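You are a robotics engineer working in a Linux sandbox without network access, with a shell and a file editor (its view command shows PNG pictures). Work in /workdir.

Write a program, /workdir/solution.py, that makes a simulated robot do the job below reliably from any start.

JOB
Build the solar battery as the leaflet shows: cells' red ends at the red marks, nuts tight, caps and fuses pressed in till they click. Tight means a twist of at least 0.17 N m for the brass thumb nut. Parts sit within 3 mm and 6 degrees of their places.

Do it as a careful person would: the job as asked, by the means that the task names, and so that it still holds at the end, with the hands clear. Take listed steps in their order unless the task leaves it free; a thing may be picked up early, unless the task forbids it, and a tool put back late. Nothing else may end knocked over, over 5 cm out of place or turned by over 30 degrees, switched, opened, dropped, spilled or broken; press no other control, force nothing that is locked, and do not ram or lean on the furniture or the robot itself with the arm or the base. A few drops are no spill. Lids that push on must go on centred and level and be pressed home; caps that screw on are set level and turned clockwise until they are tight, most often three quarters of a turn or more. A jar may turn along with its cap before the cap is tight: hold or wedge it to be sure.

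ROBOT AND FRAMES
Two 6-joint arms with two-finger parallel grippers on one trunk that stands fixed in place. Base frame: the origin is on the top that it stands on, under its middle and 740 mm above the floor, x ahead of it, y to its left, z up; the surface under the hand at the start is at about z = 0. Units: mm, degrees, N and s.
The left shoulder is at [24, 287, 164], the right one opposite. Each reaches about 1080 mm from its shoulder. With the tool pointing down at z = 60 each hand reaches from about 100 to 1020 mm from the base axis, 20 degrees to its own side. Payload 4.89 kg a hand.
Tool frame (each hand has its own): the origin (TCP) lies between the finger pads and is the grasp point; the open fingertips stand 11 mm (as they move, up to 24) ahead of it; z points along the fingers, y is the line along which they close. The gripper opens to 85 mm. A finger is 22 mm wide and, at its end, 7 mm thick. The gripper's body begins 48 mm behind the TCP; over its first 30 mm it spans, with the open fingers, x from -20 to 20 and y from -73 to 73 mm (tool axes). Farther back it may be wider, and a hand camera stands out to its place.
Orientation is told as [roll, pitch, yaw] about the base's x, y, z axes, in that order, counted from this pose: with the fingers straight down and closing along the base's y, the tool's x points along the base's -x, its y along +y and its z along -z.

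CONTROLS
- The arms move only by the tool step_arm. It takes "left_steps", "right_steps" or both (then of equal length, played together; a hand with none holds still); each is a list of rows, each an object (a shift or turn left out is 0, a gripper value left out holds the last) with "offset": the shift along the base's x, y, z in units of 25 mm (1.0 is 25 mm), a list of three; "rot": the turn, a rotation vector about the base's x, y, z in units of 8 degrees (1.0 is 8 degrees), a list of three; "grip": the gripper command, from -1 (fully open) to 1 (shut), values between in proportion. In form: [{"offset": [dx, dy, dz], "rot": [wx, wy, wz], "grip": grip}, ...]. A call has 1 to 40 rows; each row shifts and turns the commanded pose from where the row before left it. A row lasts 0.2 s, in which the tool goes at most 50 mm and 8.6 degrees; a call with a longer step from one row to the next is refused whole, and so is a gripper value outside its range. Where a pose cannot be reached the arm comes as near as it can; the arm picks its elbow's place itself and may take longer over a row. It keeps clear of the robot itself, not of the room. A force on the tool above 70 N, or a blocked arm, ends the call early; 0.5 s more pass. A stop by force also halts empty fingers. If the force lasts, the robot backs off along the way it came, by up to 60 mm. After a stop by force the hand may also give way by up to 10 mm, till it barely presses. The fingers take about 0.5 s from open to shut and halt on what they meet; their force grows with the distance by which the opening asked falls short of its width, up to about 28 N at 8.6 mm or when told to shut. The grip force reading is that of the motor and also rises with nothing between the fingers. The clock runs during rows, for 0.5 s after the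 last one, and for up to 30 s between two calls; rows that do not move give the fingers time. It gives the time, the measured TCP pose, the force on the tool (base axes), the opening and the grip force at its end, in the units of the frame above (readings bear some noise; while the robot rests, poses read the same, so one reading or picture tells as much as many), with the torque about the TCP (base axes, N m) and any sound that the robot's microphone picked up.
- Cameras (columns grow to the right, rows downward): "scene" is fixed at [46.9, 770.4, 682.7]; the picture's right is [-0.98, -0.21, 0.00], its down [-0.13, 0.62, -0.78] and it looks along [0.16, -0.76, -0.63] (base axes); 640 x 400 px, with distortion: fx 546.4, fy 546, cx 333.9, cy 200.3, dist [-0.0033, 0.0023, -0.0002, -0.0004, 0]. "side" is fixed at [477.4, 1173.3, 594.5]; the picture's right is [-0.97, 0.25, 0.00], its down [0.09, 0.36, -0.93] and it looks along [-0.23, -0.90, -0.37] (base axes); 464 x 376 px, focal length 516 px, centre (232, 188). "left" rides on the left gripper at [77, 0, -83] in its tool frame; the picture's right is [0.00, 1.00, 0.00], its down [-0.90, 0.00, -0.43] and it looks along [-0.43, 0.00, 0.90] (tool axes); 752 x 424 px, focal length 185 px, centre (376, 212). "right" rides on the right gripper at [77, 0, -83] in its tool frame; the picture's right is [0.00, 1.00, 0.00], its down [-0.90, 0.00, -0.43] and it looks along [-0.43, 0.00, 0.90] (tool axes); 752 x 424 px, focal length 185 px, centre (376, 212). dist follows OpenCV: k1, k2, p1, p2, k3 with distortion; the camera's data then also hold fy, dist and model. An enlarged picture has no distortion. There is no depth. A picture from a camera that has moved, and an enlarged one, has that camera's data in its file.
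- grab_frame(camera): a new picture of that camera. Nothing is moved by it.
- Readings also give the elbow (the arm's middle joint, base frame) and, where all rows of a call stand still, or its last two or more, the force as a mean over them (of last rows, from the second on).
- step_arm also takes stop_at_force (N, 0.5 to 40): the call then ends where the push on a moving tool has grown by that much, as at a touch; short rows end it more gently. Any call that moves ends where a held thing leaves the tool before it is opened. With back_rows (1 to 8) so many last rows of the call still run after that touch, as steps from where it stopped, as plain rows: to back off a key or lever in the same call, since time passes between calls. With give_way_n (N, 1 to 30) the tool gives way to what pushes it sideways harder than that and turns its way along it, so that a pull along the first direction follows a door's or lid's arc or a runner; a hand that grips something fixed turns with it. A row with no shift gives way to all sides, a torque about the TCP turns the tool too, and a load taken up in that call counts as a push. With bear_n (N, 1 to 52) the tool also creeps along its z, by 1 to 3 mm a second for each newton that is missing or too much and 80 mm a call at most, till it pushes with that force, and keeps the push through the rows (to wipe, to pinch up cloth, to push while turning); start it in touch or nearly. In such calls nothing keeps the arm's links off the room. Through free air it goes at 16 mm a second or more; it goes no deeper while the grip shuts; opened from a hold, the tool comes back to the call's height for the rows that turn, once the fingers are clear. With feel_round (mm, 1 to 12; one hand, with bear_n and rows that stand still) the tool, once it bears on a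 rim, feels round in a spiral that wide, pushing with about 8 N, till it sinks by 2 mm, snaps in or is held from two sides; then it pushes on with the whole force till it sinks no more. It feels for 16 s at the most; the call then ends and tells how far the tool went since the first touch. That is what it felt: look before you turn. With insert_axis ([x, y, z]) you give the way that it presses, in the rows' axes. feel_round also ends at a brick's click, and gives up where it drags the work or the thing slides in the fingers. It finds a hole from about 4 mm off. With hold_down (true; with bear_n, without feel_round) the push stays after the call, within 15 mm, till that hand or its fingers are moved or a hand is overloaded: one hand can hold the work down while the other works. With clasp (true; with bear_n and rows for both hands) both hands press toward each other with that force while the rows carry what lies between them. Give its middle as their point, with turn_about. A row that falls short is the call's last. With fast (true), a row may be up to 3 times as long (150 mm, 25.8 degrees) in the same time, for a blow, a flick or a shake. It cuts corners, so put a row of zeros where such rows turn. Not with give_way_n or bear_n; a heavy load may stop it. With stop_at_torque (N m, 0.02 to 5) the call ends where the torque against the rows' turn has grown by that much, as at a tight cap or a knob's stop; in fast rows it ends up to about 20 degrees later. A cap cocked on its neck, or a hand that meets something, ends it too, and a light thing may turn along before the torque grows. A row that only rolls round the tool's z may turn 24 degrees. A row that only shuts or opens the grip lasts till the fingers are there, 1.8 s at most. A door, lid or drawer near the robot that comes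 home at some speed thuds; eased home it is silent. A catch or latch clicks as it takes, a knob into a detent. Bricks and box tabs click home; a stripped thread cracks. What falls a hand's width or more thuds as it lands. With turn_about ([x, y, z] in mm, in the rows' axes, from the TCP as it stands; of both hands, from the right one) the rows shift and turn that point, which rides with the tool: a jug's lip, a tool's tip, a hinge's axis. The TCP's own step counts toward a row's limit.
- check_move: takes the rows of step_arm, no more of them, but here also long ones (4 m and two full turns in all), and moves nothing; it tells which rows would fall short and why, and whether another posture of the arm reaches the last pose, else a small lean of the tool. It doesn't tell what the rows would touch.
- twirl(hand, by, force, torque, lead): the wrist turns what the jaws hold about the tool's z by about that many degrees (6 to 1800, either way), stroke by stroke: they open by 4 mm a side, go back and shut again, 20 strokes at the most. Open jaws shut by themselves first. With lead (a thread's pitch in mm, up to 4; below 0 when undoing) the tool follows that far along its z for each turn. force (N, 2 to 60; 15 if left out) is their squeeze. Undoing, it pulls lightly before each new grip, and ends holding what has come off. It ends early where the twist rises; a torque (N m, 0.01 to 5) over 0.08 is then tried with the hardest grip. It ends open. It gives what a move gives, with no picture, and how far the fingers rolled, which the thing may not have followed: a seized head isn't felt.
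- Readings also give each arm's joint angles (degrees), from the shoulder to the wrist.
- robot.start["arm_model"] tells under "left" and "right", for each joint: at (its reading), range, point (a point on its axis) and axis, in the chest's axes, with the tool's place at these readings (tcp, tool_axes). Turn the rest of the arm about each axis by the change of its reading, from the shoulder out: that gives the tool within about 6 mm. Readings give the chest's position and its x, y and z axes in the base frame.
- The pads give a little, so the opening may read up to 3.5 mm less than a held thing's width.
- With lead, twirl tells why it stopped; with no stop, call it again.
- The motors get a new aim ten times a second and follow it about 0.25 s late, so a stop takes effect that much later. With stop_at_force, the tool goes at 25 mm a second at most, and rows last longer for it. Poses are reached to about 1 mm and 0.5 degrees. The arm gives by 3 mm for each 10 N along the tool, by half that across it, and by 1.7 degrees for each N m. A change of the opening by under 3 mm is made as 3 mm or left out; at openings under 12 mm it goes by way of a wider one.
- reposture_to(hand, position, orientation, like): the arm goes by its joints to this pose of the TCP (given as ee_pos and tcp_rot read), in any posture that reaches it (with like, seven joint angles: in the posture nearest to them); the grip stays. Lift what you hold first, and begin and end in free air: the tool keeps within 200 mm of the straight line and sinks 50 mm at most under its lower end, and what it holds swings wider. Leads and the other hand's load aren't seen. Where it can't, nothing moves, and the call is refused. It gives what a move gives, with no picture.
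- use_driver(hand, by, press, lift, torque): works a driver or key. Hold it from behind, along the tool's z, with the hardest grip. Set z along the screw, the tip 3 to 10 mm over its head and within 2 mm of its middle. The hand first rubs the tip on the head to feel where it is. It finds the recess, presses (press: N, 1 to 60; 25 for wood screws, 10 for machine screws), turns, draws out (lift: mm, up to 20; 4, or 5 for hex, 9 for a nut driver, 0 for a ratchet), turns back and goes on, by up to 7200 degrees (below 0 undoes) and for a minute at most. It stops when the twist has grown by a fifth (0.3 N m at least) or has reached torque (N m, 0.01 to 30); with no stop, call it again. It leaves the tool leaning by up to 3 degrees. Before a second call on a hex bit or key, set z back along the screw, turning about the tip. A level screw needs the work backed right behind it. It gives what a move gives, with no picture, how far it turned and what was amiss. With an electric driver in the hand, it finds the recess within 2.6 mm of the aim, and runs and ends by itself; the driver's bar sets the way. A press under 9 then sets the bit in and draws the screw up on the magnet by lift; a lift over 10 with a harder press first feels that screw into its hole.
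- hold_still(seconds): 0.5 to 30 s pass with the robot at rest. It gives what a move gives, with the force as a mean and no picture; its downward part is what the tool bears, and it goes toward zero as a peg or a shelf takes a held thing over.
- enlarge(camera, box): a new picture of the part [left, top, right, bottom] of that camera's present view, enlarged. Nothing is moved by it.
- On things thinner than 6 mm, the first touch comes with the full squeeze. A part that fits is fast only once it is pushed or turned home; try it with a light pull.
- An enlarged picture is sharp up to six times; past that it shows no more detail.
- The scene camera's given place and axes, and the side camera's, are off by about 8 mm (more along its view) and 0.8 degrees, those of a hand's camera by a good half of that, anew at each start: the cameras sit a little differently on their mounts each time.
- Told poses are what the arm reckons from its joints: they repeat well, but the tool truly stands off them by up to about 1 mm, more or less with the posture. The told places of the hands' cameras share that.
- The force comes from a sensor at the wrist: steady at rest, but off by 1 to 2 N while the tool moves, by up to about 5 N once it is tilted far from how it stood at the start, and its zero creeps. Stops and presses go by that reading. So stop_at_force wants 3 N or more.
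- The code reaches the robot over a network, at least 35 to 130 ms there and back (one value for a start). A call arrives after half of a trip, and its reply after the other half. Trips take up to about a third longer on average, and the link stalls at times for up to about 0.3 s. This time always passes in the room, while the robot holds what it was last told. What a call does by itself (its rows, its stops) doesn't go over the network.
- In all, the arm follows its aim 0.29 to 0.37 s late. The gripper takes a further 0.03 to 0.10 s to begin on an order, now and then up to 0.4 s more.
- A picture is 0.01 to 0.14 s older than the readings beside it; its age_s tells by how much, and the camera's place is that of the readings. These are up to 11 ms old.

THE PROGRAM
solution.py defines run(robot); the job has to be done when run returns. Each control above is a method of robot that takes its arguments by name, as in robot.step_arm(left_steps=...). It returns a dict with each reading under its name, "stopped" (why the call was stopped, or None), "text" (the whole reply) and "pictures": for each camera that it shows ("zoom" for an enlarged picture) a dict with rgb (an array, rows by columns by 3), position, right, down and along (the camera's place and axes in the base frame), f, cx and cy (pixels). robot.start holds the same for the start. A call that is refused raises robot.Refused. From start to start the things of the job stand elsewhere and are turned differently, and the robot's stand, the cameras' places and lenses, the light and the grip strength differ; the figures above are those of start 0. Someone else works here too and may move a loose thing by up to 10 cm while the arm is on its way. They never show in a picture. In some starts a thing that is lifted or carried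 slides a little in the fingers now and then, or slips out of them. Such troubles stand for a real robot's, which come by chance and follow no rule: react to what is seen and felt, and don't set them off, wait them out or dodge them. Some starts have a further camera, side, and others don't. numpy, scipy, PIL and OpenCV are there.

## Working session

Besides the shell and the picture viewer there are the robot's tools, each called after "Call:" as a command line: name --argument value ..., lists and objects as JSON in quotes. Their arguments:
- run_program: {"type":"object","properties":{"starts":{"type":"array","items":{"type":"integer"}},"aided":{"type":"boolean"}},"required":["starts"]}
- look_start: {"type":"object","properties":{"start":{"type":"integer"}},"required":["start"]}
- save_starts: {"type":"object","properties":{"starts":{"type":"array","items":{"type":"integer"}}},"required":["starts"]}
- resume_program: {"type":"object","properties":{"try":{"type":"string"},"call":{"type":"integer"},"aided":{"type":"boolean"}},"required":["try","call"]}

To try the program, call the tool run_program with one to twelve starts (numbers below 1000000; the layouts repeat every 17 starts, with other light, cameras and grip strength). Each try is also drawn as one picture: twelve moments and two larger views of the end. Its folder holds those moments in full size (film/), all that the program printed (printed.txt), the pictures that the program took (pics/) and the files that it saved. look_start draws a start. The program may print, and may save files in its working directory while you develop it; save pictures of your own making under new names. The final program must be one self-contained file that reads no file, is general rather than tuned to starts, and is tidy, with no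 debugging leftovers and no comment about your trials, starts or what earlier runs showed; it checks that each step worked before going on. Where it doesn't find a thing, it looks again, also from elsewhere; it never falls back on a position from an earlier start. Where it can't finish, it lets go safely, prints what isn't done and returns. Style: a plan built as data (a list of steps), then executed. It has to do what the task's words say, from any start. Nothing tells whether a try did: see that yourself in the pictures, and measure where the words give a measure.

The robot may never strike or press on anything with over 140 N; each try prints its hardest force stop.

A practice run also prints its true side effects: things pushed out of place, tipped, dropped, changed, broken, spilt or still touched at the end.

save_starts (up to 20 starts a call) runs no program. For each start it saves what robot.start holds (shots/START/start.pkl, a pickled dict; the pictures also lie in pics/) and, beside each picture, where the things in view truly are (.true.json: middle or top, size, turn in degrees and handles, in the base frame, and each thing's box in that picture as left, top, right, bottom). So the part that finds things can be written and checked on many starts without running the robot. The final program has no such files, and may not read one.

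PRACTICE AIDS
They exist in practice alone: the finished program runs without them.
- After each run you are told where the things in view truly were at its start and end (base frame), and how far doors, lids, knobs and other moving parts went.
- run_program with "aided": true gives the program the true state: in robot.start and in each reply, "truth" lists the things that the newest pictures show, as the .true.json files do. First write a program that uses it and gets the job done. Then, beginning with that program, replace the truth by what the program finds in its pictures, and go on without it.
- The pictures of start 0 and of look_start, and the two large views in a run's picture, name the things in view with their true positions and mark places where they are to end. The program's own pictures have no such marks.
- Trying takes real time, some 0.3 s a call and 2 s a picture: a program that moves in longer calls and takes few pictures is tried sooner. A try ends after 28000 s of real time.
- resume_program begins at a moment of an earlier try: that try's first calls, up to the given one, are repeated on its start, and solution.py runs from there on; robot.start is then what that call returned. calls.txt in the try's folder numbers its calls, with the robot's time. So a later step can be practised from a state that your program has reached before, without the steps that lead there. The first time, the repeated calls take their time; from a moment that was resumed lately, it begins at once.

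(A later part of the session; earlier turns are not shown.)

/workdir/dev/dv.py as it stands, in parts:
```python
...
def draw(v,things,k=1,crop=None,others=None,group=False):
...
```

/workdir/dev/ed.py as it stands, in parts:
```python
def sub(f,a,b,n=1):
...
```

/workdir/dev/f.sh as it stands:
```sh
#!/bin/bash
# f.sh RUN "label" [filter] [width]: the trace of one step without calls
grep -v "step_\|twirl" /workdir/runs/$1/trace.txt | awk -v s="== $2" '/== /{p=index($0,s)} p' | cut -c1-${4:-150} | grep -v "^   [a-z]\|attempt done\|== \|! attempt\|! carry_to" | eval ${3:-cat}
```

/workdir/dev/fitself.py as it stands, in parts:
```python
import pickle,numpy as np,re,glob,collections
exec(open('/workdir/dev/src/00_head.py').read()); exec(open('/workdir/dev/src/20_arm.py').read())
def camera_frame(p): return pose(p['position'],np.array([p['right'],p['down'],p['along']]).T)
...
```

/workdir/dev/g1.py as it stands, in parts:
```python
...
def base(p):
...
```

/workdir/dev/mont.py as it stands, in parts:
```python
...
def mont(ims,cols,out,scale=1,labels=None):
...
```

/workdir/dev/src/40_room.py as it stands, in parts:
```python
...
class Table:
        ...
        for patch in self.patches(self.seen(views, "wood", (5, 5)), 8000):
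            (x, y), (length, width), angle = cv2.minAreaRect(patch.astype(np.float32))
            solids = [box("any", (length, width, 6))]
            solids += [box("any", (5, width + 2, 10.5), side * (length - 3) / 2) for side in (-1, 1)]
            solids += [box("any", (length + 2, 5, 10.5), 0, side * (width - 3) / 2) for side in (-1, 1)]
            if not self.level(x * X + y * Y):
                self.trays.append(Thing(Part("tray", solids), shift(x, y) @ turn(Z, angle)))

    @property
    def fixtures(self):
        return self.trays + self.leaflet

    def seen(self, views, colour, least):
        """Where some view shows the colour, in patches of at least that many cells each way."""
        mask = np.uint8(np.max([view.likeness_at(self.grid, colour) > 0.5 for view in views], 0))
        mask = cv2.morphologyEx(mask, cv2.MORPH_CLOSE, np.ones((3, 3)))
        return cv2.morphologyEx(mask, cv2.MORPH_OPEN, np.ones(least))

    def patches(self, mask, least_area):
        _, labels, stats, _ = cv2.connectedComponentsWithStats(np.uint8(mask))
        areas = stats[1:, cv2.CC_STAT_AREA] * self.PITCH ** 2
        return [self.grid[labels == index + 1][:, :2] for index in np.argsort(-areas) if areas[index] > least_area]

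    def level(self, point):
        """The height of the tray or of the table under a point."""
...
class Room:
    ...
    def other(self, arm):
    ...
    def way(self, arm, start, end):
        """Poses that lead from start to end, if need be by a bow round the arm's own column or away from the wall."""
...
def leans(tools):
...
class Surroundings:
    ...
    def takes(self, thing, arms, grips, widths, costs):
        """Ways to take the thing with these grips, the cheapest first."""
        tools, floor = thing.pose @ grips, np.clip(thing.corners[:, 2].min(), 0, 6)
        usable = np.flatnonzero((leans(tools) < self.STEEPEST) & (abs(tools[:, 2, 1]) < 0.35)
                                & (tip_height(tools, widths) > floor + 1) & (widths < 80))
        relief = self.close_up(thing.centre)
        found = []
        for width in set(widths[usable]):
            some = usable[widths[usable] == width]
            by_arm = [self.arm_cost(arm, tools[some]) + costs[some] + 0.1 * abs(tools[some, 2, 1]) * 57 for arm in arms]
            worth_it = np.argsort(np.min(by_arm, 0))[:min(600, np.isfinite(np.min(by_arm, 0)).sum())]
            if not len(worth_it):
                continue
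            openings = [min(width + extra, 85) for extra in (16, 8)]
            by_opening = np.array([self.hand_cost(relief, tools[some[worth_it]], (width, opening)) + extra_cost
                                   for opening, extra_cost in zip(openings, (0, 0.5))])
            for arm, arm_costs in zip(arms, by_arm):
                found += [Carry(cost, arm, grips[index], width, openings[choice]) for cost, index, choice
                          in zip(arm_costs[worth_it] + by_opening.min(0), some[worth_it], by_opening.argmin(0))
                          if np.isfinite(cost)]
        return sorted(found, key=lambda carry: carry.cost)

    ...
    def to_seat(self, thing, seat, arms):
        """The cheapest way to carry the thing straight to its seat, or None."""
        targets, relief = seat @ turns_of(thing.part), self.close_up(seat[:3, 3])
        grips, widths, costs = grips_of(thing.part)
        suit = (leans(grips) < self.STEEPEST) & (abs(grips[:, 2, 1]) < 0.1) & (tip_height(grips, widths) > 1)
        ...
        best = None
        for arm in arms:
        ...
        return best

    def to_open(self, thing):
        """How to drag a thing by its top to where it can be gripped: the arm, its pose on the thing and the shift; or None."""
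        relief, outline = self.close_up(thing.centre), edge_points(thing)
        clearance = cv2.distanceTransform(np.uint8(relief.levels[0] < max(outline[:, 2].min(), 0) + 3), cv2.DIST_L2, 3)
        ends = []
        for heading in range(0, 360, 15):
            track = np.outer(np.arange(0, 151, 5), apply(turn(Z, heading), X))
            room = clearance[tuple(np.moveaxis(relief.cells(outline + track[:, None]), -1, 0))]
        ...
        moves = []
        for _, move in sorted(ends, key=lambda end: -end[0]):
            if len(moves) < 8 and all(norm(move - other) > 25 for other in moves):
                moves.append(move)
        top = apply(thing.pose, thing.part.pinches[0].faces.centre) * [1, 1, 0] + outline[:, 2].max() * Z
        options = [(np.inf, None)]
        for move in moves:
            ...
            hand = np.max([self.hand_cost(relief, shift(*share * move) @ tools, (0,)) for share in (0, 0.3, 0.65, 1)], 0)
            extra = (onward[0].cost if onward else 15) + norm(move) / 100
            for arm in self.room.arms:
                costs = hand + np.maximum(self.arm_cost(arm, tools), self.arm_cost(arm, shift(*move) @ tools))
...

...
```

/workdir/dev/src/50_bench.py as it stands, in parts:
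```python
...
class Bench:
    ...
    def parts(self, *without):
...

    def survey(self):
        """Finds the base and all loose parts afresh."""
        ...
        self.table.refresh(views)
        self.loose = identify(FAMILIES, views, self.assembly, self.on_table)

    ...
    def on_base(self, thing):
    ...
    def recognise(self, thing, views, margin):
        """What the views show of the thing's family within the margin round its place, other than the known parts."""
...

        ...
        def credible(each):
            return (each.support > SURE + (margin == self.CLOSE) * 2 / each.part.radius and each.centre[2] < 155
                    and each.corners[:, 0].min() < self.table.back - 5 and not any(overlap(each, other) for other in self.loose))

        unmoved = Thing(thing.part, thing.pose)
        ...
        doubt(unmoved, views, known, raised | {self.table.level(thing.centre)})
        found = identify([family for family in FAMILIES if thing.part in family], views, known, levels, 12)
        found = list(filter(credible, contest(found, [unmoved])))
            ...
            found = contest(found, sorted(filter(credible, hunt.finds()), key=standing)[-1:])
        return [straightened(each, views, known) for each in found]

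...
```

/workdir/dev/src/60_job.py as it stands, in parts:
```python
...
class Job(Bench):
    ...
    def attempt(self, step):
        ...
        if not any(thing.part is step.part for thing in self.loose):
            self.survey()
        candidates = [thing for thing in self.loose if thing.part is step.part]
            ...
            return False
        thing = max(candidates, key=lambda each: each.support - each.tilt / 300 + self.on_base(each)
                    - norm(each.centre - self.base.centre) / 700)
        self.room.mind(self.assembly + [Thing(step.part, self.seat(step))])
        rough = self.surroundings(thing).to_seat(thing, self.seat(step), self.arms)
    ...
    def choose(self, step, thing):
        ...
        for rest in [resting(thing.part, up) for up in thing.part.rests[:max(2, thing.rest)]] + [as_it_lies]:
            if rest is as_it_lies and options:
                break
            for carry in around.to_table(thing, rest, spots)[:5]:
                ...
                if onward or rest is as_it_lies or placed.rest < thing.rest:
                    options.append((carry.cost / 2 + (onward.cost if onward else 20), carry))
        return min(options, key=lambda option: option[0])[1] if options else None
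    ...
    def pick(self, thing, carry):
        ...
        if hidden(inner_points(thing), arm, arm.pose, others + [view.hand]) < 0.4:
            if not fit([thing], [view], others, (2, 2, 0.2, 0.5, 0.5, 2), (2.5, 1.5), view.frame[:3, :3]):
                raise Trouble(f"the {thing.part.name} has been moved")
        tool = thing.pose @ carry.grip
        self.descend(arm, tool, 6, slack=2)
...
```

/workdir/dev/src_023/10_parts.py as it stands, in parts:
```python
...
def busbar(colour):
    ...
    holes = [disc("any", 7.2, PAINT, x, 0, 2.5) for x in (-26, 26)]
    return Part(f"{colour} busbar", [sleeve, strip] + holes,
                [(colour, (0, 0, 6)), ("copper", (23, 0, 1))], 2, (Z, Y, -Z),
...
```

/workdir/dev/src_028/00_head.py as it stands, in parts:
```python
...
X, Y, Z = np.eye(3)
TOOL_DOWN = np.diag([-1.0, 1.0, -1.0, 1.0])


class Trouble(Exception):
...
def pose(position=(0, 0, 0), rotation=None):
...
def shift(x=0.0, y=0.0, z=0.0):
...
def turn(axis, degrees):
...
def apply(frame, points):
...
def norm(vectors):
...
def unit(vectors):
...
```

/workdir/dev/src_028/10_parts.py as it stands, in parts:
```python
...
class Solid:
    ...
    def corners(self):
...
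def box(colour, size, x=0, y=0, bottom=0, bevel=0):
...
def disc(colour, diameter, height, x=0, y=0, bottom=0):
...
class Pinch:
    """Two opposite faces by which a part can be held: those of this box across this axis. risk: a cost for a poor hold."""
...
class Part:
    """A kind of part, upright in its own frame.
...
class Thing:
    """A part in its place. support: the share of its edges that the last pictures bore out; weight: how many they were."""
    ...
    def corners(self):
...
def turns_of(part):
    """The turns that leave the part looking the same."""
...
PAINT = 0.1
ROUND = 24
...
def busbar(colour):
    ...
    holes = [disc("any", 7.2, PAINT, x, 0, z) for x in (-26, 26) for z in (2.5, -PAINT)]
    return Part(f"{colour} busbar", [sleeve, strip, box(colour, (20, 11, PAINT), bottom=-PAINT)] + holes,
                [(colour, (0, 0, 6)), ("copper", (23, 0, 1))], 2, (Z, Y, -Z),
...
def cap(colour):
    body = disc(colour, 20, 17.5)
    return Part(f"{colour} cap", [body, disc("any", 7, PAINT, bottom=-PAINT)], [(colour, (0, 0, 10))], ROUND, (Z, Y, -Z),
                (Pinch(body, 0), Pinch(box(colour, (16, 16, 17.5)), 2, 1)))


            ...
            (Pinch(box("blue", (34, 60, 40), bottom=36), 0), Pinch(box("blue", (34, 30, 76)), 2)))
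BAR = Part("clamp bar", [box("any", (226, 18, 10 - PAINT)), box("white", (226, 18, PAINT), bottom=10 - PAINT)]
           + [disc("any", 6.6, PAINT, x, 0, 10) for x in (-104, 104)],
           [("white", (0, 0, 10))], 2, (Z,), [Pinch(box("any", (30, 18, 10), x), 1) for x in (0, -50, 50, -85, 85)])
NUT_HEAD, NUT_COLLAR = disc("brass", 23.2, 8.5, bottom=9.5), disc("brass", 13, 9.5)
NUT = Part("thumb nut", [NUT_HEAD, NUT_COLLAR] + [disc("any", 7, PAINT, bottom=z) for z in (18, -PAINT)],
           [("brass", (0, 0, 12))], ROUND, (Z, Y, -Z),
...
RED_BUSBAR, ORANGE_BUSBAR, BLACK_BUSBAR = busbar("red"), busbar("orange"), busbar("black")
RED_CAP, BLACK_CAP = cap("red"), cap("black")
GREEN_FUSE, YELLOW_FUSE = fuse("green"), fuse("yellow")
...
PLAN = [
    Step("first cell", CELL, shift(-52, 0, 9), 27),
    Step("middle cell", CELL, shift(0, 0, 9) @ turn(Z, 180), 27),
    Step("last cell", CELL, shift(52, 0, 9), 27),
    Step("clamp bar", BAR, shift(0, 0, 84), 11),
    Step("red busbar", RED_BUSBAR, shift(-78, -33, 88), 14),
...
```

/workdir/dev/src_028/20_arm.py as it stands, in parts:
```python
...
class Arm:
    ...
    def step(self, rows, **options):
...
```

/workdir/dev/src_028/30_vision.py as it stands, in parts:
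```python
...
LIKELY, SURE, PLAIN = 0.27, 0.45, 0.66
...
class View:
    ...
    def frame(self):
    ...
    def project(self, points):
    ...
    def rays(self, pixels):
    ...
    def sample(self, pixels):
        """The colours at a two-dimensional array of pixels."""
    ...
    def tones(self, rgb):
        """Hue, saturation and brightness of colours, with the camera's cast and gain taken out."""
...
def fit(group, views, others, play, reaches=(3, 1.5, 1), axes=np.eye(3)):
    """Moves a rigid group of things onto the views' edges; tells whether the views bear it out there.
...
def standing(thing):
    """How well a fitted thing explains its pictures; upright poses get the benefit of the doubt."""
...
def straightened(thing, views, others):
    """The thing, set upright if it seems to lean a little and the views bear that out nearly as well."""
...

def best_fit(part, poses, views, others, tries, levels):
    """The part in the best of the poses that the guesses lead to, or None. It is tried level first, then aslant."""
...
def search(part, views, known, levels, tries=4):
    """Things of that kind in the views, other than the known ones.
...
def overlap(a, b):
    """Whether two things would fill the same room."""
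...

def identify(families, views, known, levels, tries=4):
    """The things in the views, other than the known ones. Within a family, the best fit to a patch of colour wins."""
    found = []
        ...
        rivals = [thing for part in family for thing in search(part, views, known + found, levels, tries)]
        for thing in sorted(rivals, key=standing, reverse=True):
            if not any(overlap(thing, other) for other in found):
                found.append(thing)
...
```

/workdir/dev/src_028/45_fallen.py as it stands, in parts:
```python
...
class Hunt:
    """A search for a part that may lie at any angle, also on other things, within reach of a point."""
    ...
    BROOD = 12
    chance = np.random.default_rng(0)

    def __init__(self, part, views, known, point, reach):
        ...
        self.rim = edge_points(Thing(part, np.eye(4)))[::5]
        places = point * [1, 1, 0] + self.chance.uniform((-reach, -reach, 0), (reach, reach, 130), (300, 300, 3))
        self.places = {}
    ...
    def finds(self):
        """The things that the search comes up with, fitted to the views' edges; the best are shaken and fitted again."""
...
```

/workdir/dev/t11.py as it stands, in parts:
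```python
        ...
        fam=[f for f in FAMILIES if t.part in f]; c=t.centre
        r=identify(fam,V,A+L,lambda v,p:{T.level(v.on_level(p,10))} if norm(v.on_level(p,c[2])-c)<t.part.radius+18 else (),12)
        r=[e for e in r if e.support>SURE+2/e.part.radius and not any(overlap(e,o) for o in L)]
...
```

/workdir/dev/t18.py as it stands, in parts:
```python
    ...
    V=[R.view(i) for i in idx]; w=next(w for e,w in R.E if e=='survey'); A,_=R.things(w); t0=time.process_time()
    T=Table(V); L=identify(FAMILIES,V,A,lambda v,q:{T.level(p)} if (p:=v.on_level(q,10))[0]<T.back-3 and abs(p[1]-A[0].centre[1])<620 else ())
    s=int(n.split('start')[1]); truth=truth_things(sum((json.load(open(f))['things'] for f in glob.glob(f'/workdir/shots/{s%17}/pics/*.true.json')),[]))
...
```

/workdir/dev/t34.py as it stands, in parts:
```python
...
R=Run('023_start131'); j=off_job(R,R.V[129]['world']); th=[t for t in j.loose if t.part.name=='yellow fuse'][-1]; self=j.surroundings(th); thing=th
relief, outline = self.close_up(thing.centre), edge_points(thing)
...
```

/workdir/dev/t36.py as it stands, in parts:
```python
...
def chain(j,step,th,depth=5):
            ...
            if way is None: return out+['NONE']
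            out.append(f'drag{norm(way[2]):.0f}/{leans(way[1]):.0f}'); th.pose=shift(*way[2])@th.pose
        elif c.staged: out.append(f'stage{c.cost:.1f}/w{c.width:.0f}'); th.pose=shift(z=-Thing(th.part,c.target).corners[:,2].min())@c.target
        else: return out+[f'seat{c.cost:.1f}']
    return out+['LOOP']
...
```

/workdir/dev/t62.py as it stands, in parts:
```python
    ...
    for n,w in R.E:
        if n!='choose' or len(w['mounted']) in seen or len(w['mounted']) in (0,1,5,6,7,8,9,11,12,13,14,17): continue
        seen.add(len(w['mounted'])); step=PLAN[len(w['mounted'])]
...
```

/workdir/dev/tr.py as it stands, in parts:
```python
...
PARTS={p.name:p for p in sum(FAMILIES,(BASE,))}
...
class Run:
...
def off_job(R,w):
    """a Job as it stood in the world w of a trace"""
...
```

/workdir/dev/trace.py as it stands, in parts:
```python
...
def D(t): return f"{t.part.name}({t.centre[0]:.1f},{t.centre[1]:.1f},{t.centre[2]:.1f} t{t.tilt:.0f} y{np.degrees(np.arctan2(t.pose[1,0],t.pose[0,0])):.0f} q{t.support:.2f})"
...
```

```bash
cd /workdir/dev; cat > /tmp/e.py <<'E'
from ed import sub
# busbar underside, cap dome, bar on edge
sub('10_parts.py','''[sleeve, strip, box(colour, (20, 11, PAINT), bottom=-PAINT)] + holes,''','''[sleeve, strip] + holes,''')
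sub('10_parts.py','''    body = disc(colour, 20, 17.5)
    return Part(f"{colour} cap", [body, disc("any", 7, PAINT, bottom=-PAINT)], [(colour, (0, 0, 10))], ROUND, (Z, Y, -Z),
                (Pinch(body, 0), Pinch(box(colour, (16, 16, 17.5)), 2, 1)))
''','''    body, bore = disc(colour, 20, 17.5), disc("any", 7, PAINT, bottom=-PAINT)
    return Part(f"{colour} cap", [body, bore], [(colour, (0, 0, 10))], ROUND, (Z, Y, -Z),
                (Pinch(body, 0), Pinch(box(colour, (16, 16, 19.5)), 2, 1)))
''')
sub('10_parts.py','''BAR = Part("clamp bar", [box("any", (226, 18, 10 - PAINT)), box("white", (226, 18, PAINT), bottom=10 - PAINT)]
           + [disc("any", 6.6, PAINT, x, 0, 10) for x in (-104, 104)],
           [("white", (0, 0, 10))], 2, (Z,), [Pinch(box("any", (30, 18, 10), x), 1) for x in (0, -50, 50, -85, 85)])
''','''BAR = Part("clamp bar", [box("any", (226, 18, 10 - PAINT)), box("white", (226, 18, PAINT), bottom=10 - PAINT)]
           + [box("white", (226, PAINT, 10), 0, 9)] + [disc("any", 6.6, PAINT, x, 0, 10) for x in (-104, 104)],
           [("white", (0, 0, 10))], 2, (Z, Y),
           [Pinch(box("any", (30, 18, 10), x), axis) for axis in (1, 2) for x in (0, -50, 50, -85, 85)])
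''')
sub('10_parts.py','''RED_CAP, BLACK_CAP = cap("red"), cap("black")''','''CAPS = RED_CAP, BLACK_CAP = cap("red"), cap("black")''')
sub('10_parts.py','''    @property
    def centre(self):
        return apply(self.pose, self.part.centre)
''','''    @property
    def on_edge(self):
        """Whether it stands on a side so narrow that a light push tips it over."""
        return abs(self.tilt - 90) < 15 and np.ptp(self.corners[:, 2]) > 1.6 * np.ptp(self.part.corners[:, 2])

    @property
    def centre(self):
        return apply(self.pose, self.part.centre)
''')
sub('30_vision.py','''def best_fit(part''','''def righted(thing, views):
    """The thing, turned end for end if it is a cap and the dark of its bore shows at what was taken for its top."""
    evidence = 0
    for view, (sign, height) in itertools.product(views, ((-1, 0), (1, 17.5))):
        face = thing.pose @ shift(z=height)
        rim, middle = (view.tones(view.sample(view.project(apply(face, [points]))))[..., 2]
                       for points in (turns_of(RED_CAP)[:, :3, 0] * 6.5, np.outer(np.linspace(-2, 2, 9), Z)))
        facing = max(sign * face[:3, 2] @ unit(view.eye - face[:3, 3]) - 0.08, 0)
        evidence += sign * facing * (min(np.median(rim) - middle.min(), 0.8) - 0.35)
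    if thing.part in CAPS and evidence > 0:
        thing.pose = thing.pose @ shift(z=18.5) @ turn(X, 180)
    return thing


def best_fit(part''')
sub('30_vision.py','''def identify(families, views, known, levels, tries=4):
    """The things in the views, other than the known ones. Within a family, the best fit to a patch of colour wins."""''','''def identify(families, views, known, levels, sought, tries=4):
    """The things in the views, other than the known ones.

    Within a family, the best fit to a patch of colour wins; in a close call it is the part that is sought.
    """''')
sub('30_vision.py','''        for thing in sorted(rivals, key=standing, reverse=True):
''','''        for thing in sorted(rivals, key=lambda each: -standing(each) * (1.15 if each.part is sought else 1)):
''')
sub('50_bench.py','''    def survey(self):''','''    def survey(self, sought):''')
sub('50_bench.py','''self.assembly, self.on_table)''','''self.assembly, self.on_table, sought)''')
sub('50_bench.py','''            return (each.support > SURE + (margin == self.CLOSE) * 2 / each.part.radius and each.centre[2] < 155
                    and each.corners[:, 0].min() < self.table.back - 5 and not any(overlap(each, other) for other in self.loose))
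''','''            unlikely = each.part in CAPS and each.tilt > 20 and self.on_base(each)
            needed = 0.78 if unlikely else SURE + (margin == self.CLOSE) * 2 / each.part.radius
            in_range = each.centre[2] < 155 and each.corners[:, 0].min() < self.table.back - 5
            return each.support > needed and in_range and not any(overlap(each, other) for other in self.loose)
''')
sub('50_bench.py','''views, known, levels, 12)''','''views, known, levels, thing.part, 12)''')
sub('50_bench.py','''[straightened(each, views, known) for each in found]''','''[straightened(righted(each, views), views, known) for each in found]''')
sub('60_job.py','''            self.survey()''','''            self.survey(step.part)''')
sub('60_job.py','''        thing = max(candidates, key=lambda each: each.support - each.tilt / 300 + self.on_base(each)
                    - norm(each.centre - self.base.centre) / 700)
''','''        several = sum(other.part is step.part for other in PLAN) > 1
        thing = max(candidates, key=lambda each: each.support - each.tilt / 300
                    + several * (self.on_base(each) - norm(each.centre - self.base.centre) / 700))
''')
sub('60_job.py','''            if rest is as_it_lies and options:
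''','''            if rest is as_it_lies and (options or thing.on_edge and not self.on_base(thing)):
''')
sub('60_job.py','''            if not fit([thing], [view], others, (2, 2, 0.2, 0.5, 0.5, 2), (2.5, 1.5), view.frame[:3, :3]):
''','''            fit([thing], [view], others, (2, 2, 0.2, 0.5, 0.5, 2), (2.5, 1.5), view.frame[:3, :3])
            if thing.support < min(0.25 + thing.part.radius / 150, SURE):
''')
sub('40_room.py','''(abs(tools[:, 2, 1]) < 0.35)
                                & (tip''','''(abs(tools[:, 2, 1]) < 0.6)
                                & (tip''')
sub('40_room.py','''        top = apply(thing.pose, thing.part.pinches[0].faces.centre) * [1, 1, 0] + outline[:, 2].max() * Z
''','''        height = outline[:, 2].max()
        top = outline[outline[:, 2] > height - 3].mean(0) * [1, 1, 0] + height * Z
''')
E
PYTHONPATH=. python3 /tmp/e.py; grep -n "identify(" *.py | cut -c1-60; cat dv.py | head -30
```

```text
ba.py:46:                r=identify([[t.part]],V,A+[x for x 
t11.py:8:        r=identify(fam,V,A+L,lambda v,p:{T.level(v.
t18.py:11:    T=Table(V); L=identify(FAMILIES,V,A,lambda v,q
t19.py:13:L=identify([FAMILIES[int(sys.argv[4])]],V,A,lambda
t3.py:7:        VV=[v for v in V if v.arm is a]; r=identify(
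t3.py:9:    t0=time.time(); F=identify(FAMILIES,V,[tb],lambd
t35.py:12:                f=identify([FAMILIES[2]],V,oth,lam
t40.py:7:    t=time.time(); F=identify([FAMILIES[int(f[0]) i
t41.py:8:    print(*map(D,identify([FAMILIES[1]],V,A,lambda 
"""offline helpers: load logs as Views, overlays"""
import pickle,sys,glob,time,numpy as np,cv2
sys.path.insert(0,'/workdir/dev')
from mont import mont,gam
for f in sorted(glob.glob('/workdir/dev/src/*.py')): exec(compile(open(f).read(),f,'exec'))
class FakeArm: pass
def load(path):
    L=pickle.load(open(path,'rb')); arms={}; V=[]
    for z in L:
        h=z['hand']; r=z['read']; T=pose(r[h+'_ee_pos'],Rotation.from_euler('xyz',r[h+'_tcp_rot'],degrees=True).as_matrix())@TOOL_DOWN
        if h not in arms: a=arms[h]=FakeArm(); a.name=h; a.mount=inverse(T)@camera_frame(z); a.table_colour=np.float32([90,95,90])
        a=arms[h]; a.pose=T; a.width=r[h+'_gripper_width']; v=View(a,z); v.tag=z.get('tag'); v.truth=z.get('truth') or []; V.append(v)
    for h,a in arms.items(): a.table_colour=table_colour([v.rgb for v in V if v.arm is a])
    return V,arms
def draw(v,things,k=1,crop=None,others=None,group=False):
    im=gam(v.rgb); pts=[]
    for t in ([things] if group else [[t] for t in things]):
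        o=Outline(v,t,[x for x in (others or things) if x not in t])
        if len(o.points): pts+=[(u,w) for u,w in zip(v.project(apply(t[0].pose,o.points)),o.weights)]
    off=np.zeros(2)
    if crop is not None:
        c,r=crop; c=np.clip(v.project(c).astype(int),r,v.size-r); off=c-r; im=im[c[1]-r:c[1]+r,c[0]-r:c[0]+r]
    im=np.ascontiguousarray(cv2.resize(im,None,fx=k,fy=k,interpolation=cv2.INTER_CUBIC))
    for u,w in pts:
        u=(u-off+.5)*k-.5
        if abs(u).max()<3000: cv2.circle(im,(int(u[0]*16),int(u[1]*16)),14,(0,255,0) if w==1 else (255,255,0),-1,cv2.LINE_AA,4)
    return im
NAMES={'battery base':BASE,'blue battery cell':CELL,'red busbar':RED_BUSBAR,'orange busbar':ORANGE_BUSBAR,'black busbar':BLACK_BUSBAR,'white clamp bar':BAR,'clear terminal guard':GUARD,'brass thumb nut':NUT,'red post cap':RED_CAP,'black post cap':BLACK_CAP,'green fuse':GREEN_FUSE,'yellow fuse':YELLOW_FUSE}
def truth_things(items):
    d={(t['name'],tuple(np.round(np.array(t['centre'])/8))):t for t in items if t['name'] in NAMES}
```

```bash
cd /workdir/dev; cat > /tmp/e.py <<'E'
from ed import sub
sub('30_vision.py','''    evidence = 0
    for view, (sign''','''    if thing.part not in CAPS:
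        return thing
    evidence = 0
    for view, (sign''')
sub('30_vision.py','''    if thing.part in CAPS and evidence > 0:
        thing.pose = thing.pose @ shift(z=18.5) @ turn(X, 180)
    return thing
''','''    return dataclasses.replace(thing, pose=thing.pose @ shift(z=18.5) @ turn(X, 180)) if evidence > 0 else thing
''')
sub('30_vision.py','turns_of(RED_CAP)','turns_of(thing.part)')
sub('40_room.py','''            extra = (onward[0].cost if onward else 15) + norm(move) / 100
''','''            extra = (onward[0].cost if onward else 15) + norm(move) / 100 + 4 * thing.on_edge * unit(move) @ thing.pose[:3, 2]
''')
sub('40_room.py','''        """How to drag a thing by its top to where it can be gripped: the arm, its pose on the thing and the shift; or None."""''',
'''        """How to drag a thing by its top to where it can be gripped: the arm, its pose on the thing and the shift; or None.

        A thing that stands on edge is dragged so that it tips onto its underside.
        """''')
sub('45_fallen.py','''    chance = np.random.default_rng(0)
''','')
sub('45_fallen.py','self.chance','CHANCE',0)
sub('00_head.py','''TOOL_DOWN = np.diag([-1.0, 1.0, -1.0, 1.0])
''','''TOOL_DOWN = np.diag([-1.0, 1.0, -1.0, 1.0])
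CHANCE = np.random.default_rng(0)
''')
sub('60_job.py','''(onward.cost if onward else 20), carry)''','''(onward.cost if onward else CHANCE.uniform(20, 24)), carry)''')
sub('t11.py'.join(['./','']),'else (),12)','else (),t.part,12)')
sub('./t18.py','<620 else ())','<620 else (),None)')
sub('./t36.py','''out.append(f'drag{norm(way[2]):.0f}/{leans(way[1]):.0f}'); th.pose=shift(*way[2])@th.pose''','''out.append(f'drag{norm(way[2]):.0f}/{leans(way[1]):.0f}'); th.pose=shift(*way[2])@th.pose
            d=unit(way[2])@th.pose[:3,2]
            if th.on_edge and abs(d)>.4: c0=th.centre; th.pose=shift(*c0)@turn(np.cross(Z,th.pose[:3,2]),90*np.sign(d))@shift(*-c0)@th.pose; th.pose=shift(z=j.table.level(c0)-th.corners[:,2].min())@th.pose; out[-1]+='tip' ''')
sub('./t62.py','in (0,1,5,6,7,8,9,11,12,13,14,17)','in (0,1,5,6,8,9,11,12,13,14,17)')
E
PYTHONPATH=. python3 /tmp/e.py; (time python3 t62.py '027_start1[45][0-9]' 3 bar 1 > /tmp/o1.txt 2>&1) 2>/tmp/tt1 & (python3 t11.py > /tmp/t11_n2.txt 2>&1;  python3 t18.py > /tmp/t18_n2.txt 2>&1) ; wait; cat /tmp/o1.txt /tmp/tt1; diff /tmp/t11_new.txt /tmp/t11_n2.txt | grep -v cpu | cut -c1-150;  diff /tmp/t18_new.txt /tmp/t18_n2.txt | cut -c1-200
```

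```text
027_start149 clamp bar rest 1 [325.  -2.] ['drag75/2', 'drag20/2', 'drag30/2', 'drag30/2', 'drag35/2', 'drag35/2', 'drag35/2', 'LOOP'] 26.7
027_start150 clamp bar rest 1 [ 379. -151.] ['drag20/0', 'drag20/0', 'drag20/0', 'drag20/0', 'drag20/0', 'drag20/0', 'drag20/0', 'LOOP'] 6.2
027_start151 clamp bar rest 1 [ 362. -292.] ['drag20/2', 'drag55/0', 'drag50/0', 'drag30/0tip', 'seat1.2'] 8.4
027_start154 clamp bar rest 1 [261. 327.] ['drag35/15tip', 'drag20/15', 'drag20/0', 'drag20/0', 'drag20/0', 'drag20/0', 'drag20/0', 'LOOP'] 22.5
027_start154 black busbar rest 1 [249. 463.] ['NONE'] 3.5
027_start156 clamp bar rest 1 [ 268. -123.] ['drag35/0', 'drag20/0', 'drag50/0', 'drag20/0', 'drag25/0', 'drag25/0', 'drag20/0', 'LOOP'] 25.0
027_start156 red busbar rest 2 [347. 195.] ['stage3.1/w70', 'stage2.0/w19', 'stage11.6/w70', 'stage10.7/w70', 'seat0.7'] 6.6
027_start157 clamp bar rest 1 [ 330. -322.] ['drag40/0tip', 'stage3.6/w18', 'stage4.0/w18', 'stage4.3/w18', 'stage3.2/w18', 'stage3.4/w18', 'stage4.0/w18', 'LOOP'] 5.0
027_start157 red busbar rest 0 [ 500. -172.] ['drag20/2', 'drag20/2', 'drag20/2', 'drag20/2', 'drag20/2', 'drag20/2', 'drag20/2', 'LOOP'] 6.2
027_start157 red busbar rest 2 [343. 195.] ['stage3.0/w70', 'stage1.5/w19', 'stage9.1/w70', 'stage9.8/w70', 'seat0.8'] 6.6
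027_start158 clamp bar rest 1 [ 381. -175.] ['drag40/0tip', 'stage4.4/w18', 'stage4.5/w18', 'stage4.0/w18', 'stage4.5/w18', 'stage4.0/w18', 'stage4.5/w18', 'LOOP'] 5.6
('black busbar', 0) 11/11 steps 1.0
('black busbar', 1) 10/11 steps 2.0
('black busbar', 2) 11/11 steps 3.5
('clamp bar', 0) 10/10 steps 1.2
('clamp bar', 1) 5/11 steps 5.6
('red busbar', 0) 10/11 steps 1.6
('red busbar', 1) 11/11 steps 2.1
('red busbar', 2) 11/11 steps 3.9

real	5m56.733s
user	5m17.698s
sys	0m32.784s
2c2
---
8c8
---
11c11
---
13c13
< 11 40 clamp bar(550,39,11.3 t90 q0.48) ->
---
> 11 40 clamp bar(550,39,11.4 t90 q0.48) -> clamp bar(564,41,8.6 t87 q0.55)
18,19c18,19
< 13 40 clamp bar(549,66,11.7 t90 q0.46) ->
---
> 13 40 clamp bar(549,66,11.7 t90 q0.46) -> clamp bar(563,65,11.0 t90 q0.51)
21,22c21,23
< 13 56 clamp bar(371,-315,11.9 t0 q0.48) -> clamp bar(364,-315,11.4 t0 q0.96)
---
> 13 56 clamp bar(371,-315,11.9 t0 q0.48) -> clamp bar(364,-315,11.5 t0 q0.89)
> 16 30 black busbar(325,275,10.5 t0 q0.73) -> black busbar(325,275,11.4 t0 q0.81) orange busbar(278,275,5.4 t180 q0.54)
29c30
---
1c1
< 016_start1 cpu 33 back 540.0 3 min q 0.78 0.9 0.71 0.87 0.8 0.85 0.66 0.75 0.72 0.75 0.68
---
> 016_start1 cpu 41 back 540.0 3 min q 0.78 0.76 0.71 0.87 0.8 0.85 0.66 0.75 0.72 0.75 0.68
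5c5
< 016_start5 cpu 27 back 540.0 3 min q 0.9 0.93 0.64 0.73 0.69 0.78 0.65 0.85 0.76 0.69 0.63
---
> 016_start5 cpu 39 back 540.0 3 min q 0.9 0.76 0.64 0.73 0.69 0.78 0.65 0.85 0.76 0.69 0.63
7c7
<    extra black busbar(241,-551,4 t0 q0.48)
---
>    extra
9c9
< 016_start7 cpu 29 back 540.0 3 min q 0.85 0.95 0.67 0.86 0.8 0.83 0.66 0.8 0.7 0.78 0.68
---
> 016_start7 cpu 39 back 540.0 3 min q 0.85 0.89 0.67 0.86 0.8 0.83 0.66 0.8 0.7 0.78 0.68
12,13c12,13
<    odd thumb nut(190,414,9 t90 q0.66) yellow fuse(495,147,3 t90 q0.68)
< 016_start11 cpu 50 back 544.0 3 min q 0.82 0.84 0.67 0.87 0.85 0.85 0.62 0.77 0.65 0.76 0.72
---
>    odd clamp bar(365,-15,10 t4 q0.89) thumb nut(190,414,9 t90 q0.66) yellow fuse(495,147,3 t90 q0.68)
> 016_start11 cpu 63 back 544.0 3 min q 0.82 0.82 0.67 0.87 0.85 0.85 0.62 0.77 0.65 0.76 0.72
17c17
< 016_start13 cpu 30 back 544.0 3 min q 0.79 0.94 0.68 0.78 0.78 0.77 0.76 0.9 0.73 0.78 0.79
---
> 016_start13 cpu 36 back 544.0 3 min q 0.79 0.81 0.68 0.78 0.78 0.77 0.76 0.9 0.73 0.78 0.79
21c21
< 016_start16 cpu 33 back 540.0 3 min q 0.83 0.91 0.68 0.83 0.84 0.8 0.73 0.8 0.65 0.71 0.66
---
> 016_start16 cpu 35 back 540.0 3 min q 0.83 0.75 0.68 0.83 0.84 0.8 0.73 0.8 0.65 0.71 0.66
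25c25
< 015_start0 cpu 26 back 540.0 3 min q 0.79 0.91 0.68 0.84 0.84 0.81 0.82 0.89 0.72 0.77 0.7
---
> 015_start0 cpu 30 back 540.0 3 min q 0.79 0.9 0.68 0.84 0.84 0.81 0.82 0.89 0.72 0.77 0.7
29c29
< 015_start3 cpu 31 back 540.0 3 min q 0.85 0.8 0.65 0.88 0.85 0.74 0.77 0.84 0.69 0.78 0.7
---
> 015_start3 cpu 41 back 540.0 3 min q 0.85 0.75 0.65 0.88 0.85 0.74 0.77 0.84 0.69 0.78 0.7
33c33
< 015_start12 cpu 24 back 540.0 3 min q 0.84 0.95 0.67 0.49 0.69 0.65 0.69 0.84 0.74 0.78 0.73
---
> 015_start12 cpu 34 back 540.0 3 min q 0.84 0.76 0.67 0.49 0.69 0.65 0.69 0.84 0.74 0.78 0.73
```

```bash
cd /workdir/dev; cat > /tmp/e.py <<'E'
from ed import sub
sub('40_room.py','''        ends = []
        for heading in range(0, 360, 15):
''','''
        def tipping(move):
            downward = -unit(move) @ thing.pose[:3, 2]
            return thing.on_edge * (2 * downward ** 2 + downward)

        ends = []
        for heading in range(0, 360, 15):
''')
sub('40_room.py','''        for _, move in sorted(ends, key=lambda end: -end[0]):''','''        for _, move in sorted(ends, key=lambda end: -end[0] - 30 * tipping(end[1])):''')
sub('40_room.py','''            extra = (onward[0].cost if onward else 15) + norm(move) / 100 + 4 * thing.on_edge * unit(move) @ thing.pose[:3, 2]
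''','''            extra = (onward[0].cost if onward else CHANCE.uniform(15, 18)) + norm(move) / 100 - 8 * tipping(move)
''')
sub('50_bench.py','''            unlikely = each.part in CAPS and each.tilt > 20 and self.on_base(each)
            needed = 0.78 if unlikely else SURE + (margin == self.CLOSE) * 2 / each.part.radius
''','''            needed = max(SURE + (margin == self.CLOSE) * 2 / each.part.radius, 0.6 * (each.part is not thing.part),
                         0.78 * (each.part in CAPS and each.tilt > 20 and self.on_base(each)))
''')
sub('./t36.py',"out[-1]+='tip' ","out[-1]+='tip'\n            if th.part is BAR and th.tilt>170: th.pose=th.pose@shift(z=10)@turn(X,180)")
E
PYTHONPATH=. python3 /tmp/e.py
cat > t67.py <<'E'
"""recognise on given view pairs: t67.py part RUN:i:margin[:x,y,z] ..."""
from tr import *
part=PARTS[sys.argv[1]]; ims=[]; labs=[]
for a in sys.argv[2:]:
    n,i,m,*c=a.split(':'); i=int(i); R=Run(n); w=R.V[i]['world']; j=off_job(R,w); V=[R.view(i),R.view(i+1)]
    if c: t=Thing(part,shift(*eval(c[0]))@shift(*-part.centre))
    else:
        mid=[v.rays(v.size/2.) for v in V]; t=min([x for x in j.loose if x.part is part],key=lambda x:sum(norm(np.cross(x.centre-v.eye,r)) for v,r in zip(V,mid)))
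    j.loose=[x for x in j.loose if x is not t]; t0=time.process_time(); F=j.recognise(t,V,int(m))
    print(a,D(t),'->',*map(D,F),f'{time.process_time()-t0:.0f}s',flush=True); ims.append(draw(V[1],F,1,others=j.parts()+F)); labs.append(a)
mont(ims,3,'/workdir/view/m.png',.6,labs)
E
grep -n "INJECT\|inspect\|seek \|survey" ../runs/028_start163/trace.txt | sed -n '/clamp bar/,$p' | sed -n 8,22p | cut -c1-140; ./f.sh 028_start164 "clamp bar" "grep 'inspect\|seek c\|survey'" 135 | head -12;  ./f.sh 025_start16 "clamp bar" "grep 'inspect\|seek c\|survey'" 135 | head -8
```

```text
275:[c343 v77]   seek clamp bar(404.1,-43.9,124.4 t0 y94 q0.48)
286:[c371 v85]   inspect clamp bar(404.1,-43.9,96.8 t0 y94 q0.48) -> clamp bar(435.4,-46.9,14.2 t53 y-85 q0.53) cpu29.6
287:[c371 v85]   seek done 16
294:[c389 v91]   ! inspect the clamp bar is not where it was
311:[c429 v103] survey cpu31 base(367.3,-45.8,50.7 t0 y-86 q0.78) back 548.00 3 
332:[c443 v107]   inspect clamp bar(367.3,-45.8,45.0 t0 y-86 q0.00) -> clamp bar(433.6,-34.0,14.2 t57 y-85 q0.54) cpu9.9
337:[c449 v109]   inspect clamp bar(433.6,-34.0,14.2 t57 y-85 q0.54) -> clamp bar(433.9,-33.9,13.7 t57 y-85 q0.66) cpu6.5
344:[c455 v111]   inspect clamp bar(433.9,-33.9,13.7 t57 y-85 q0.46) -> clamp bar(435.1,-38.2,4.3 t11 y95 q0.67) cpu6.0
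364:[c496 v123]   ! inspect the clamp bar is not where it was
380:[c534 v135] survey cpu39 base(366.8,-46.0,50.6 t0 y-86 q0.78) back 548.00 3 
403:[c552 v141]   inspect clamp bar(366.8,-46.0,45.0 t0 y-86 q0.00) -> clamp bar(435.4,-46.2,12.7 t60 y95 q0.68) cpu29.6
408:[c558 v143]   inspect clamp bar(435.4,-46.2,12.7 t60 y95 q0.68) -> clamp bar(435.3,-46.2,11.8 t59 y95 q0.73) cpu0.5
415:[c564 v145]   inspect clamp bar(435.3,-46.2,11.8 t59 y95 q0.53) -> clamp bar(435.6,-46.2,14.1 t59 y95 q0.70) cpu0.5
422:[c570 v147]   inspect clamp bar(435.6,-46.2,14.1 t59 y95 q0.50) -> clamp bar(436.8,-46.2,11.2 t11 y-85 q0.72) cpu6.3
438:[c599 v155]   inspect clamp bar(436.8,-46.2,11.2 t11 y-85 q0.52) -> clamp bar(437.5,-45.7,7.2 t21 y-85 q0.61) cpu30.2
[c375 v88]   inspect clamp bar(365.1,-314.7,11.1 t0 y-0 q0.89) -> clamp bar(365.2,-314.6,11.4 t0 y0 q0.95) cpu0.4
[c386 v89]   seek clamp bar(388.8,-60.3,124.2 t0 y90 q0.91)
[c407 v95]   inspect clamp bar(388.8,-60.3,90.2 t0 y90 q0.91) -> clamp bar(400.0,-87.8,91.4 t40 y90 q0.57) cpu14.1
[c413 v97]   inspect clamp bar(400.0,-87.8,91.4 t40 y90 q0.57) -> clamp bar(400.1,-89.9,91.0 t39 y90 q0.56) cpu6.7
[c442 v103]   inspect clamp bar(390.1,-72.5,91.0 t39 y90 q0.56) -> clamp bar(401.8,-81.8,92.0 t44 y-90 q0.54) cpu22.9
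[c448 v105]   inspect clamp bar(401.8,-81.8,92.0 t44 y-90 q0.34) -> clamp bar(401.3,-85.8,93.5 t20 y90 q0.50) cpu8.0
[c459 v108]   inspect clamp bar(401.2,-86.6,93.9 t20 y90 q0.36) -> clamp bar(402.4,-84.5,95.6 t9 y90 q0.54) cpu6.7
[c472 v111]   inspect clamp bar(402.6,-84.9,95.7 t9 y90 q0.43) -> clamp bar(398.1,-73.8,92.3 t42 y90 q0.54) cpu6.5
[c487 v113]   inspect clamp bar(398.1,-98.8,92.3 t42 y90 q0.54) -> clamp bar(396.0,-98.7,90.8 t55 y90 q0.49) cpu6.2
[c502 v115]   inspect clamp bar(416.0,-98.7,90.8 t55 y90 q0.49) -> clamp bar(402.5,-93.3,92.6 t39 y91 q0.56) cpu6.6
[c517 v117]   inspect clamp bar(383.2,-98.5,92.6 t39 y91 q0.56) -> clamp bar(393.7,-96.4,95.0 t91 y-86 q0.81) cpu7.3
[c540 v121]   inspect clamp bar(398.8,-115.7,95.0 t91 y-86 q0.81) -> clamp bar(397.3,-90.8,91.6 t42 y94 q0.55) cpu16.5
[c275 v69]   inspect clamp bar(364.8,-314.0,11.2 t0 y0 q0.92) -> clamp bar(364.9,-314.3,11.4 t0 y0 q0.90) cpu0.6
[c286 v70]   seek clamp bar(340.2,-73.3,127.7 t0 y85 q0.91)
[c302 v74]   ! inspect the clamp bar is not where it was
[c342 v86] survey cpu50 base(327.3,-49.5,50.6 t0 y92 q0.74) back 452.00 3 
[c348 v88]   inspect clamp bar(425.6,-191.6,15.5 t40 y68 q0.53) -> clamp bar(424.9,-192.6,13.1 t46 y68 q0.64) cpu2.3
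[c361 v90]   inspect clamp bar(430.0,-173.3,13.1 t46 y68 q0.64) -> clamp bar(431.5,-173.2,15.2 t38 y68 q0.47) cpu0.6
[c374 v92]   inspect clamp bar(431.5,-153.2,15.2 t38 y68 q0.47) -> clamp bar(433.8,-153.6,13.6 t28 y68 q0.60) cpu1.6
[c399 v98]   inspect clamp bar(433.8,-133.6,13.6 t28 y68 q0.60) -> clamp bar(437.1,-135.0,17.8 t10 y68 q0.47) cpu4.7
```

```bash
cd /workdir/dev; python3 t67.py "clamp bar" 028_start163:79:130:404,-44,97 028_start163:83:18:435,-47,14 028_start163:141:18 028_start164:91:130:389,-60,90 028_start164:95:18 028_start164:103:18 025_start16:72:130:340,-73,90 025_start16:86:18 025_start16:90:18
```

```text
028_start163:79:130:404,-44,97 clamp bar(404.0,-44.0,97.0 t0 y0 q0.00 w0) -> clamp bar(511.5,27.1,79.9 t87 y97 q0.47 w33) clamp bar(570.9,62.4,40.2 t22 y62 q0.47 w36) 22s
028_start163:83:18:435,-47,14 clamp bar(435.0,-47.0,14.0 t0 y0 q0.00 w0) -> 15s
028_start163:141:18 clamp bar(435.4,-46.2,12.7 t60 y95 q0.68 w0) -> clamp bar(441.1,-45.7,10.4 t99 y-85 q0.90 w137) 2s
028_start164:91:130:389,-60,90 clamp bar(389.0,-60.0,90.0 t0 y0 q0.00 w0) -> clamp bar(401.4,-88.2,95.0 t90 y-89 q0.85 w77) clamp bar(560.9,-163.6,107.8 t87 y68 q0.50 w56) 10s
028_start164:95:18 clamp bar(400.0,-87.8,91.4 t40 y90 q0.57 w0) -> clamp bar(401.6,-88.2,93.7 t90 y-90 q0.83 w123) 2s
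028_start164:103:18 clamp bar(401.8,-81.8,92.0 t44 y-90 q0.34 w0) -> clamp bar(399.7,-84.6,92.5 t90 y90 q0.90 w144) 5s
025_start16:72:130:340,-73,90 clamp bar(340.0,-73.0,90.0 t0 y0 q0.00 w0) -> clamp bar(427.1,-193.0,17.3 t86 y68 q0.80 w159) 38s
025_start16:86:18 clamp bar(425.6,-191.6,15.5 t40 y68 q0.53 w0) -> clamp bar(427.5,-199.7,14.6 t104 y-112 q0.73 w93) 2s
025_start16:90:18 clamp bar(431.5,-153.2,15.2 t38 y68 q0.47 w0) -> clamp bar(421.8,-184.7,22.4 t83 y68 q0.85 w83) 2s
```

View /workdir/view/m.png

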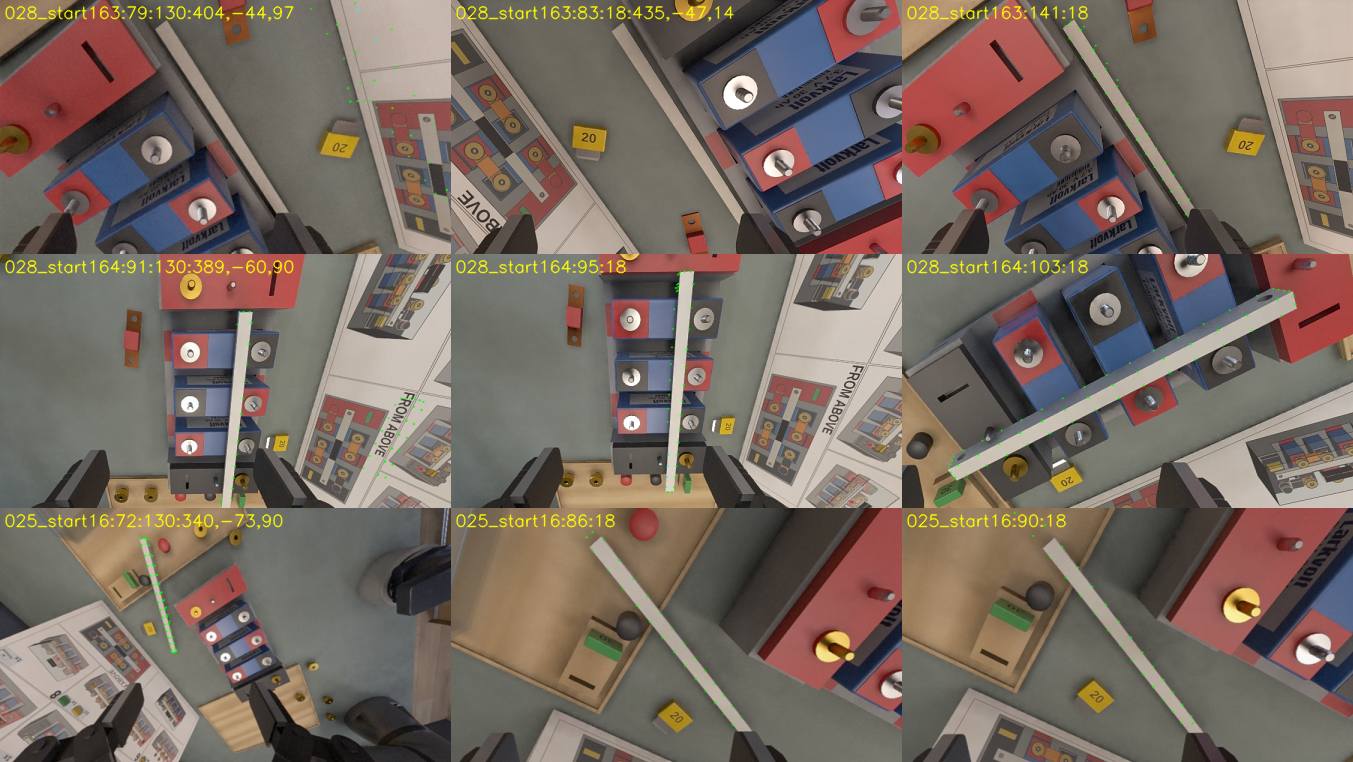

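```bash
cd /workdir/dev; cat > /tmp/a.py <<'E'
from tr import *
R=Run('028_start163'); 
for i in (79,80,83,84,141,142):
    v=R.view(i); P=np.array([[(441+0.087*s,-45.7-s,18) for s in range(-100,101,25)]],float)
    print(i,v.tones(v.sample(v.project(P)))[0,:,1:].T.round(2).tolist())
j=off_job(R,R.V[83]['world']); j.loose=[x for x in j.loose if x.part is not BAR]; V=[R.view(83),R.view(84)]
for k in range(3):
    h=Hunt(BAR,V,j.parts()+j.table.fixtures,np.array([435,-47,14.]),130); print(*map(D,sorted(h.finds(),key=standing)[-3:]))
E
PYTHONPATH=. python3 /tmp/a.py; grep -h "inspect.*->" ../runs/02[378]*/trace.txt | sed 's/.*-> //; s/(.* q/ /; s/).*//' | awk '{n=$0; sub(/ [0-9.]*$/,"",n); a[n]=a[n]" "$NF} END{for(k in a){m=split(a[k],v," "); asort(v); printf "%s n=%d:", k, m; for(i=1;i<=10;i++) printf " %s", v[i]; print ""}}' 2>/dev/null || python3 - <<'E'
import glob,re,collections
d=collections.defaultdict(list)
for f in glob.glob('/workdir/runs/02[378]*/trace.txt'):
    for l in open(f):
        m=re.search(r'inspect.*-> (.*?)\(.* q([\d.]+)',l)
        if m: d[m[1]].append(float(m[2]))
for k,v in d.items(): print(k,len(v),sorted(v)[:14])
E
```

```text
red cap n=47: 0.62 0.81 0.81 0.81 0.84 0.85 0.85 0.86 0.86 0.87
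guard n=71: 0.53 0.62 0.69 0.70 0.72 0.73 0.74 0.74 0.75 0.75
yellow fuse n=97: 0.64 0.65 0.66 0.67 0.67 0.68 0.68 0.68 0.68 0.69
orange busbar n=170: 0.61 0.64 0.65 0.66 0.67 0.68 0.70 0.72 0.74 0.74
cell n=225: 0.59 0.67 0.67 0.67 0.68 0.68 0.68 0.68 0.68 0.69
black cap n=103: 0.61 0.61 0.61 0.61 0.62 0.63 0.64 0.66 0.66 0.66
red busbar n=60: 0.66 0.74 0.78 0.79 0.81 0.82 0.82 0.83 0.85 0.85
clamp bar n=82: 0.47 0.49 0.50 0.50 0.52 0.53 0.53 0.54 0.54 0.54
thumb nut n=380: 0.59 0.59 0.59 0.59 0.59 0.60 0.60 0.60 0.60 0.60
black busbar n=81: 0.66 0.67 0.70 0.72 0.72 0.74 0.76 0.77 0.78 0.80
green fuse n=68: 0.56 0.58 0.59 0.59 0.64 0.64 0.64 0.64 0.64 0.65Traceback (most recent call last):
  File "/tmp/a.py", line 1, in <module>
    from tr import *
  File "/workdir/dev/tr.py", line 2, in <module>
    from dv import *
  File "/workdir/dev/dv.py", line 2, in <module>
    import pickle,sys,glob,time,numpy as np,cv2
ModuleNotFoundError: No module named 'cv2'
```

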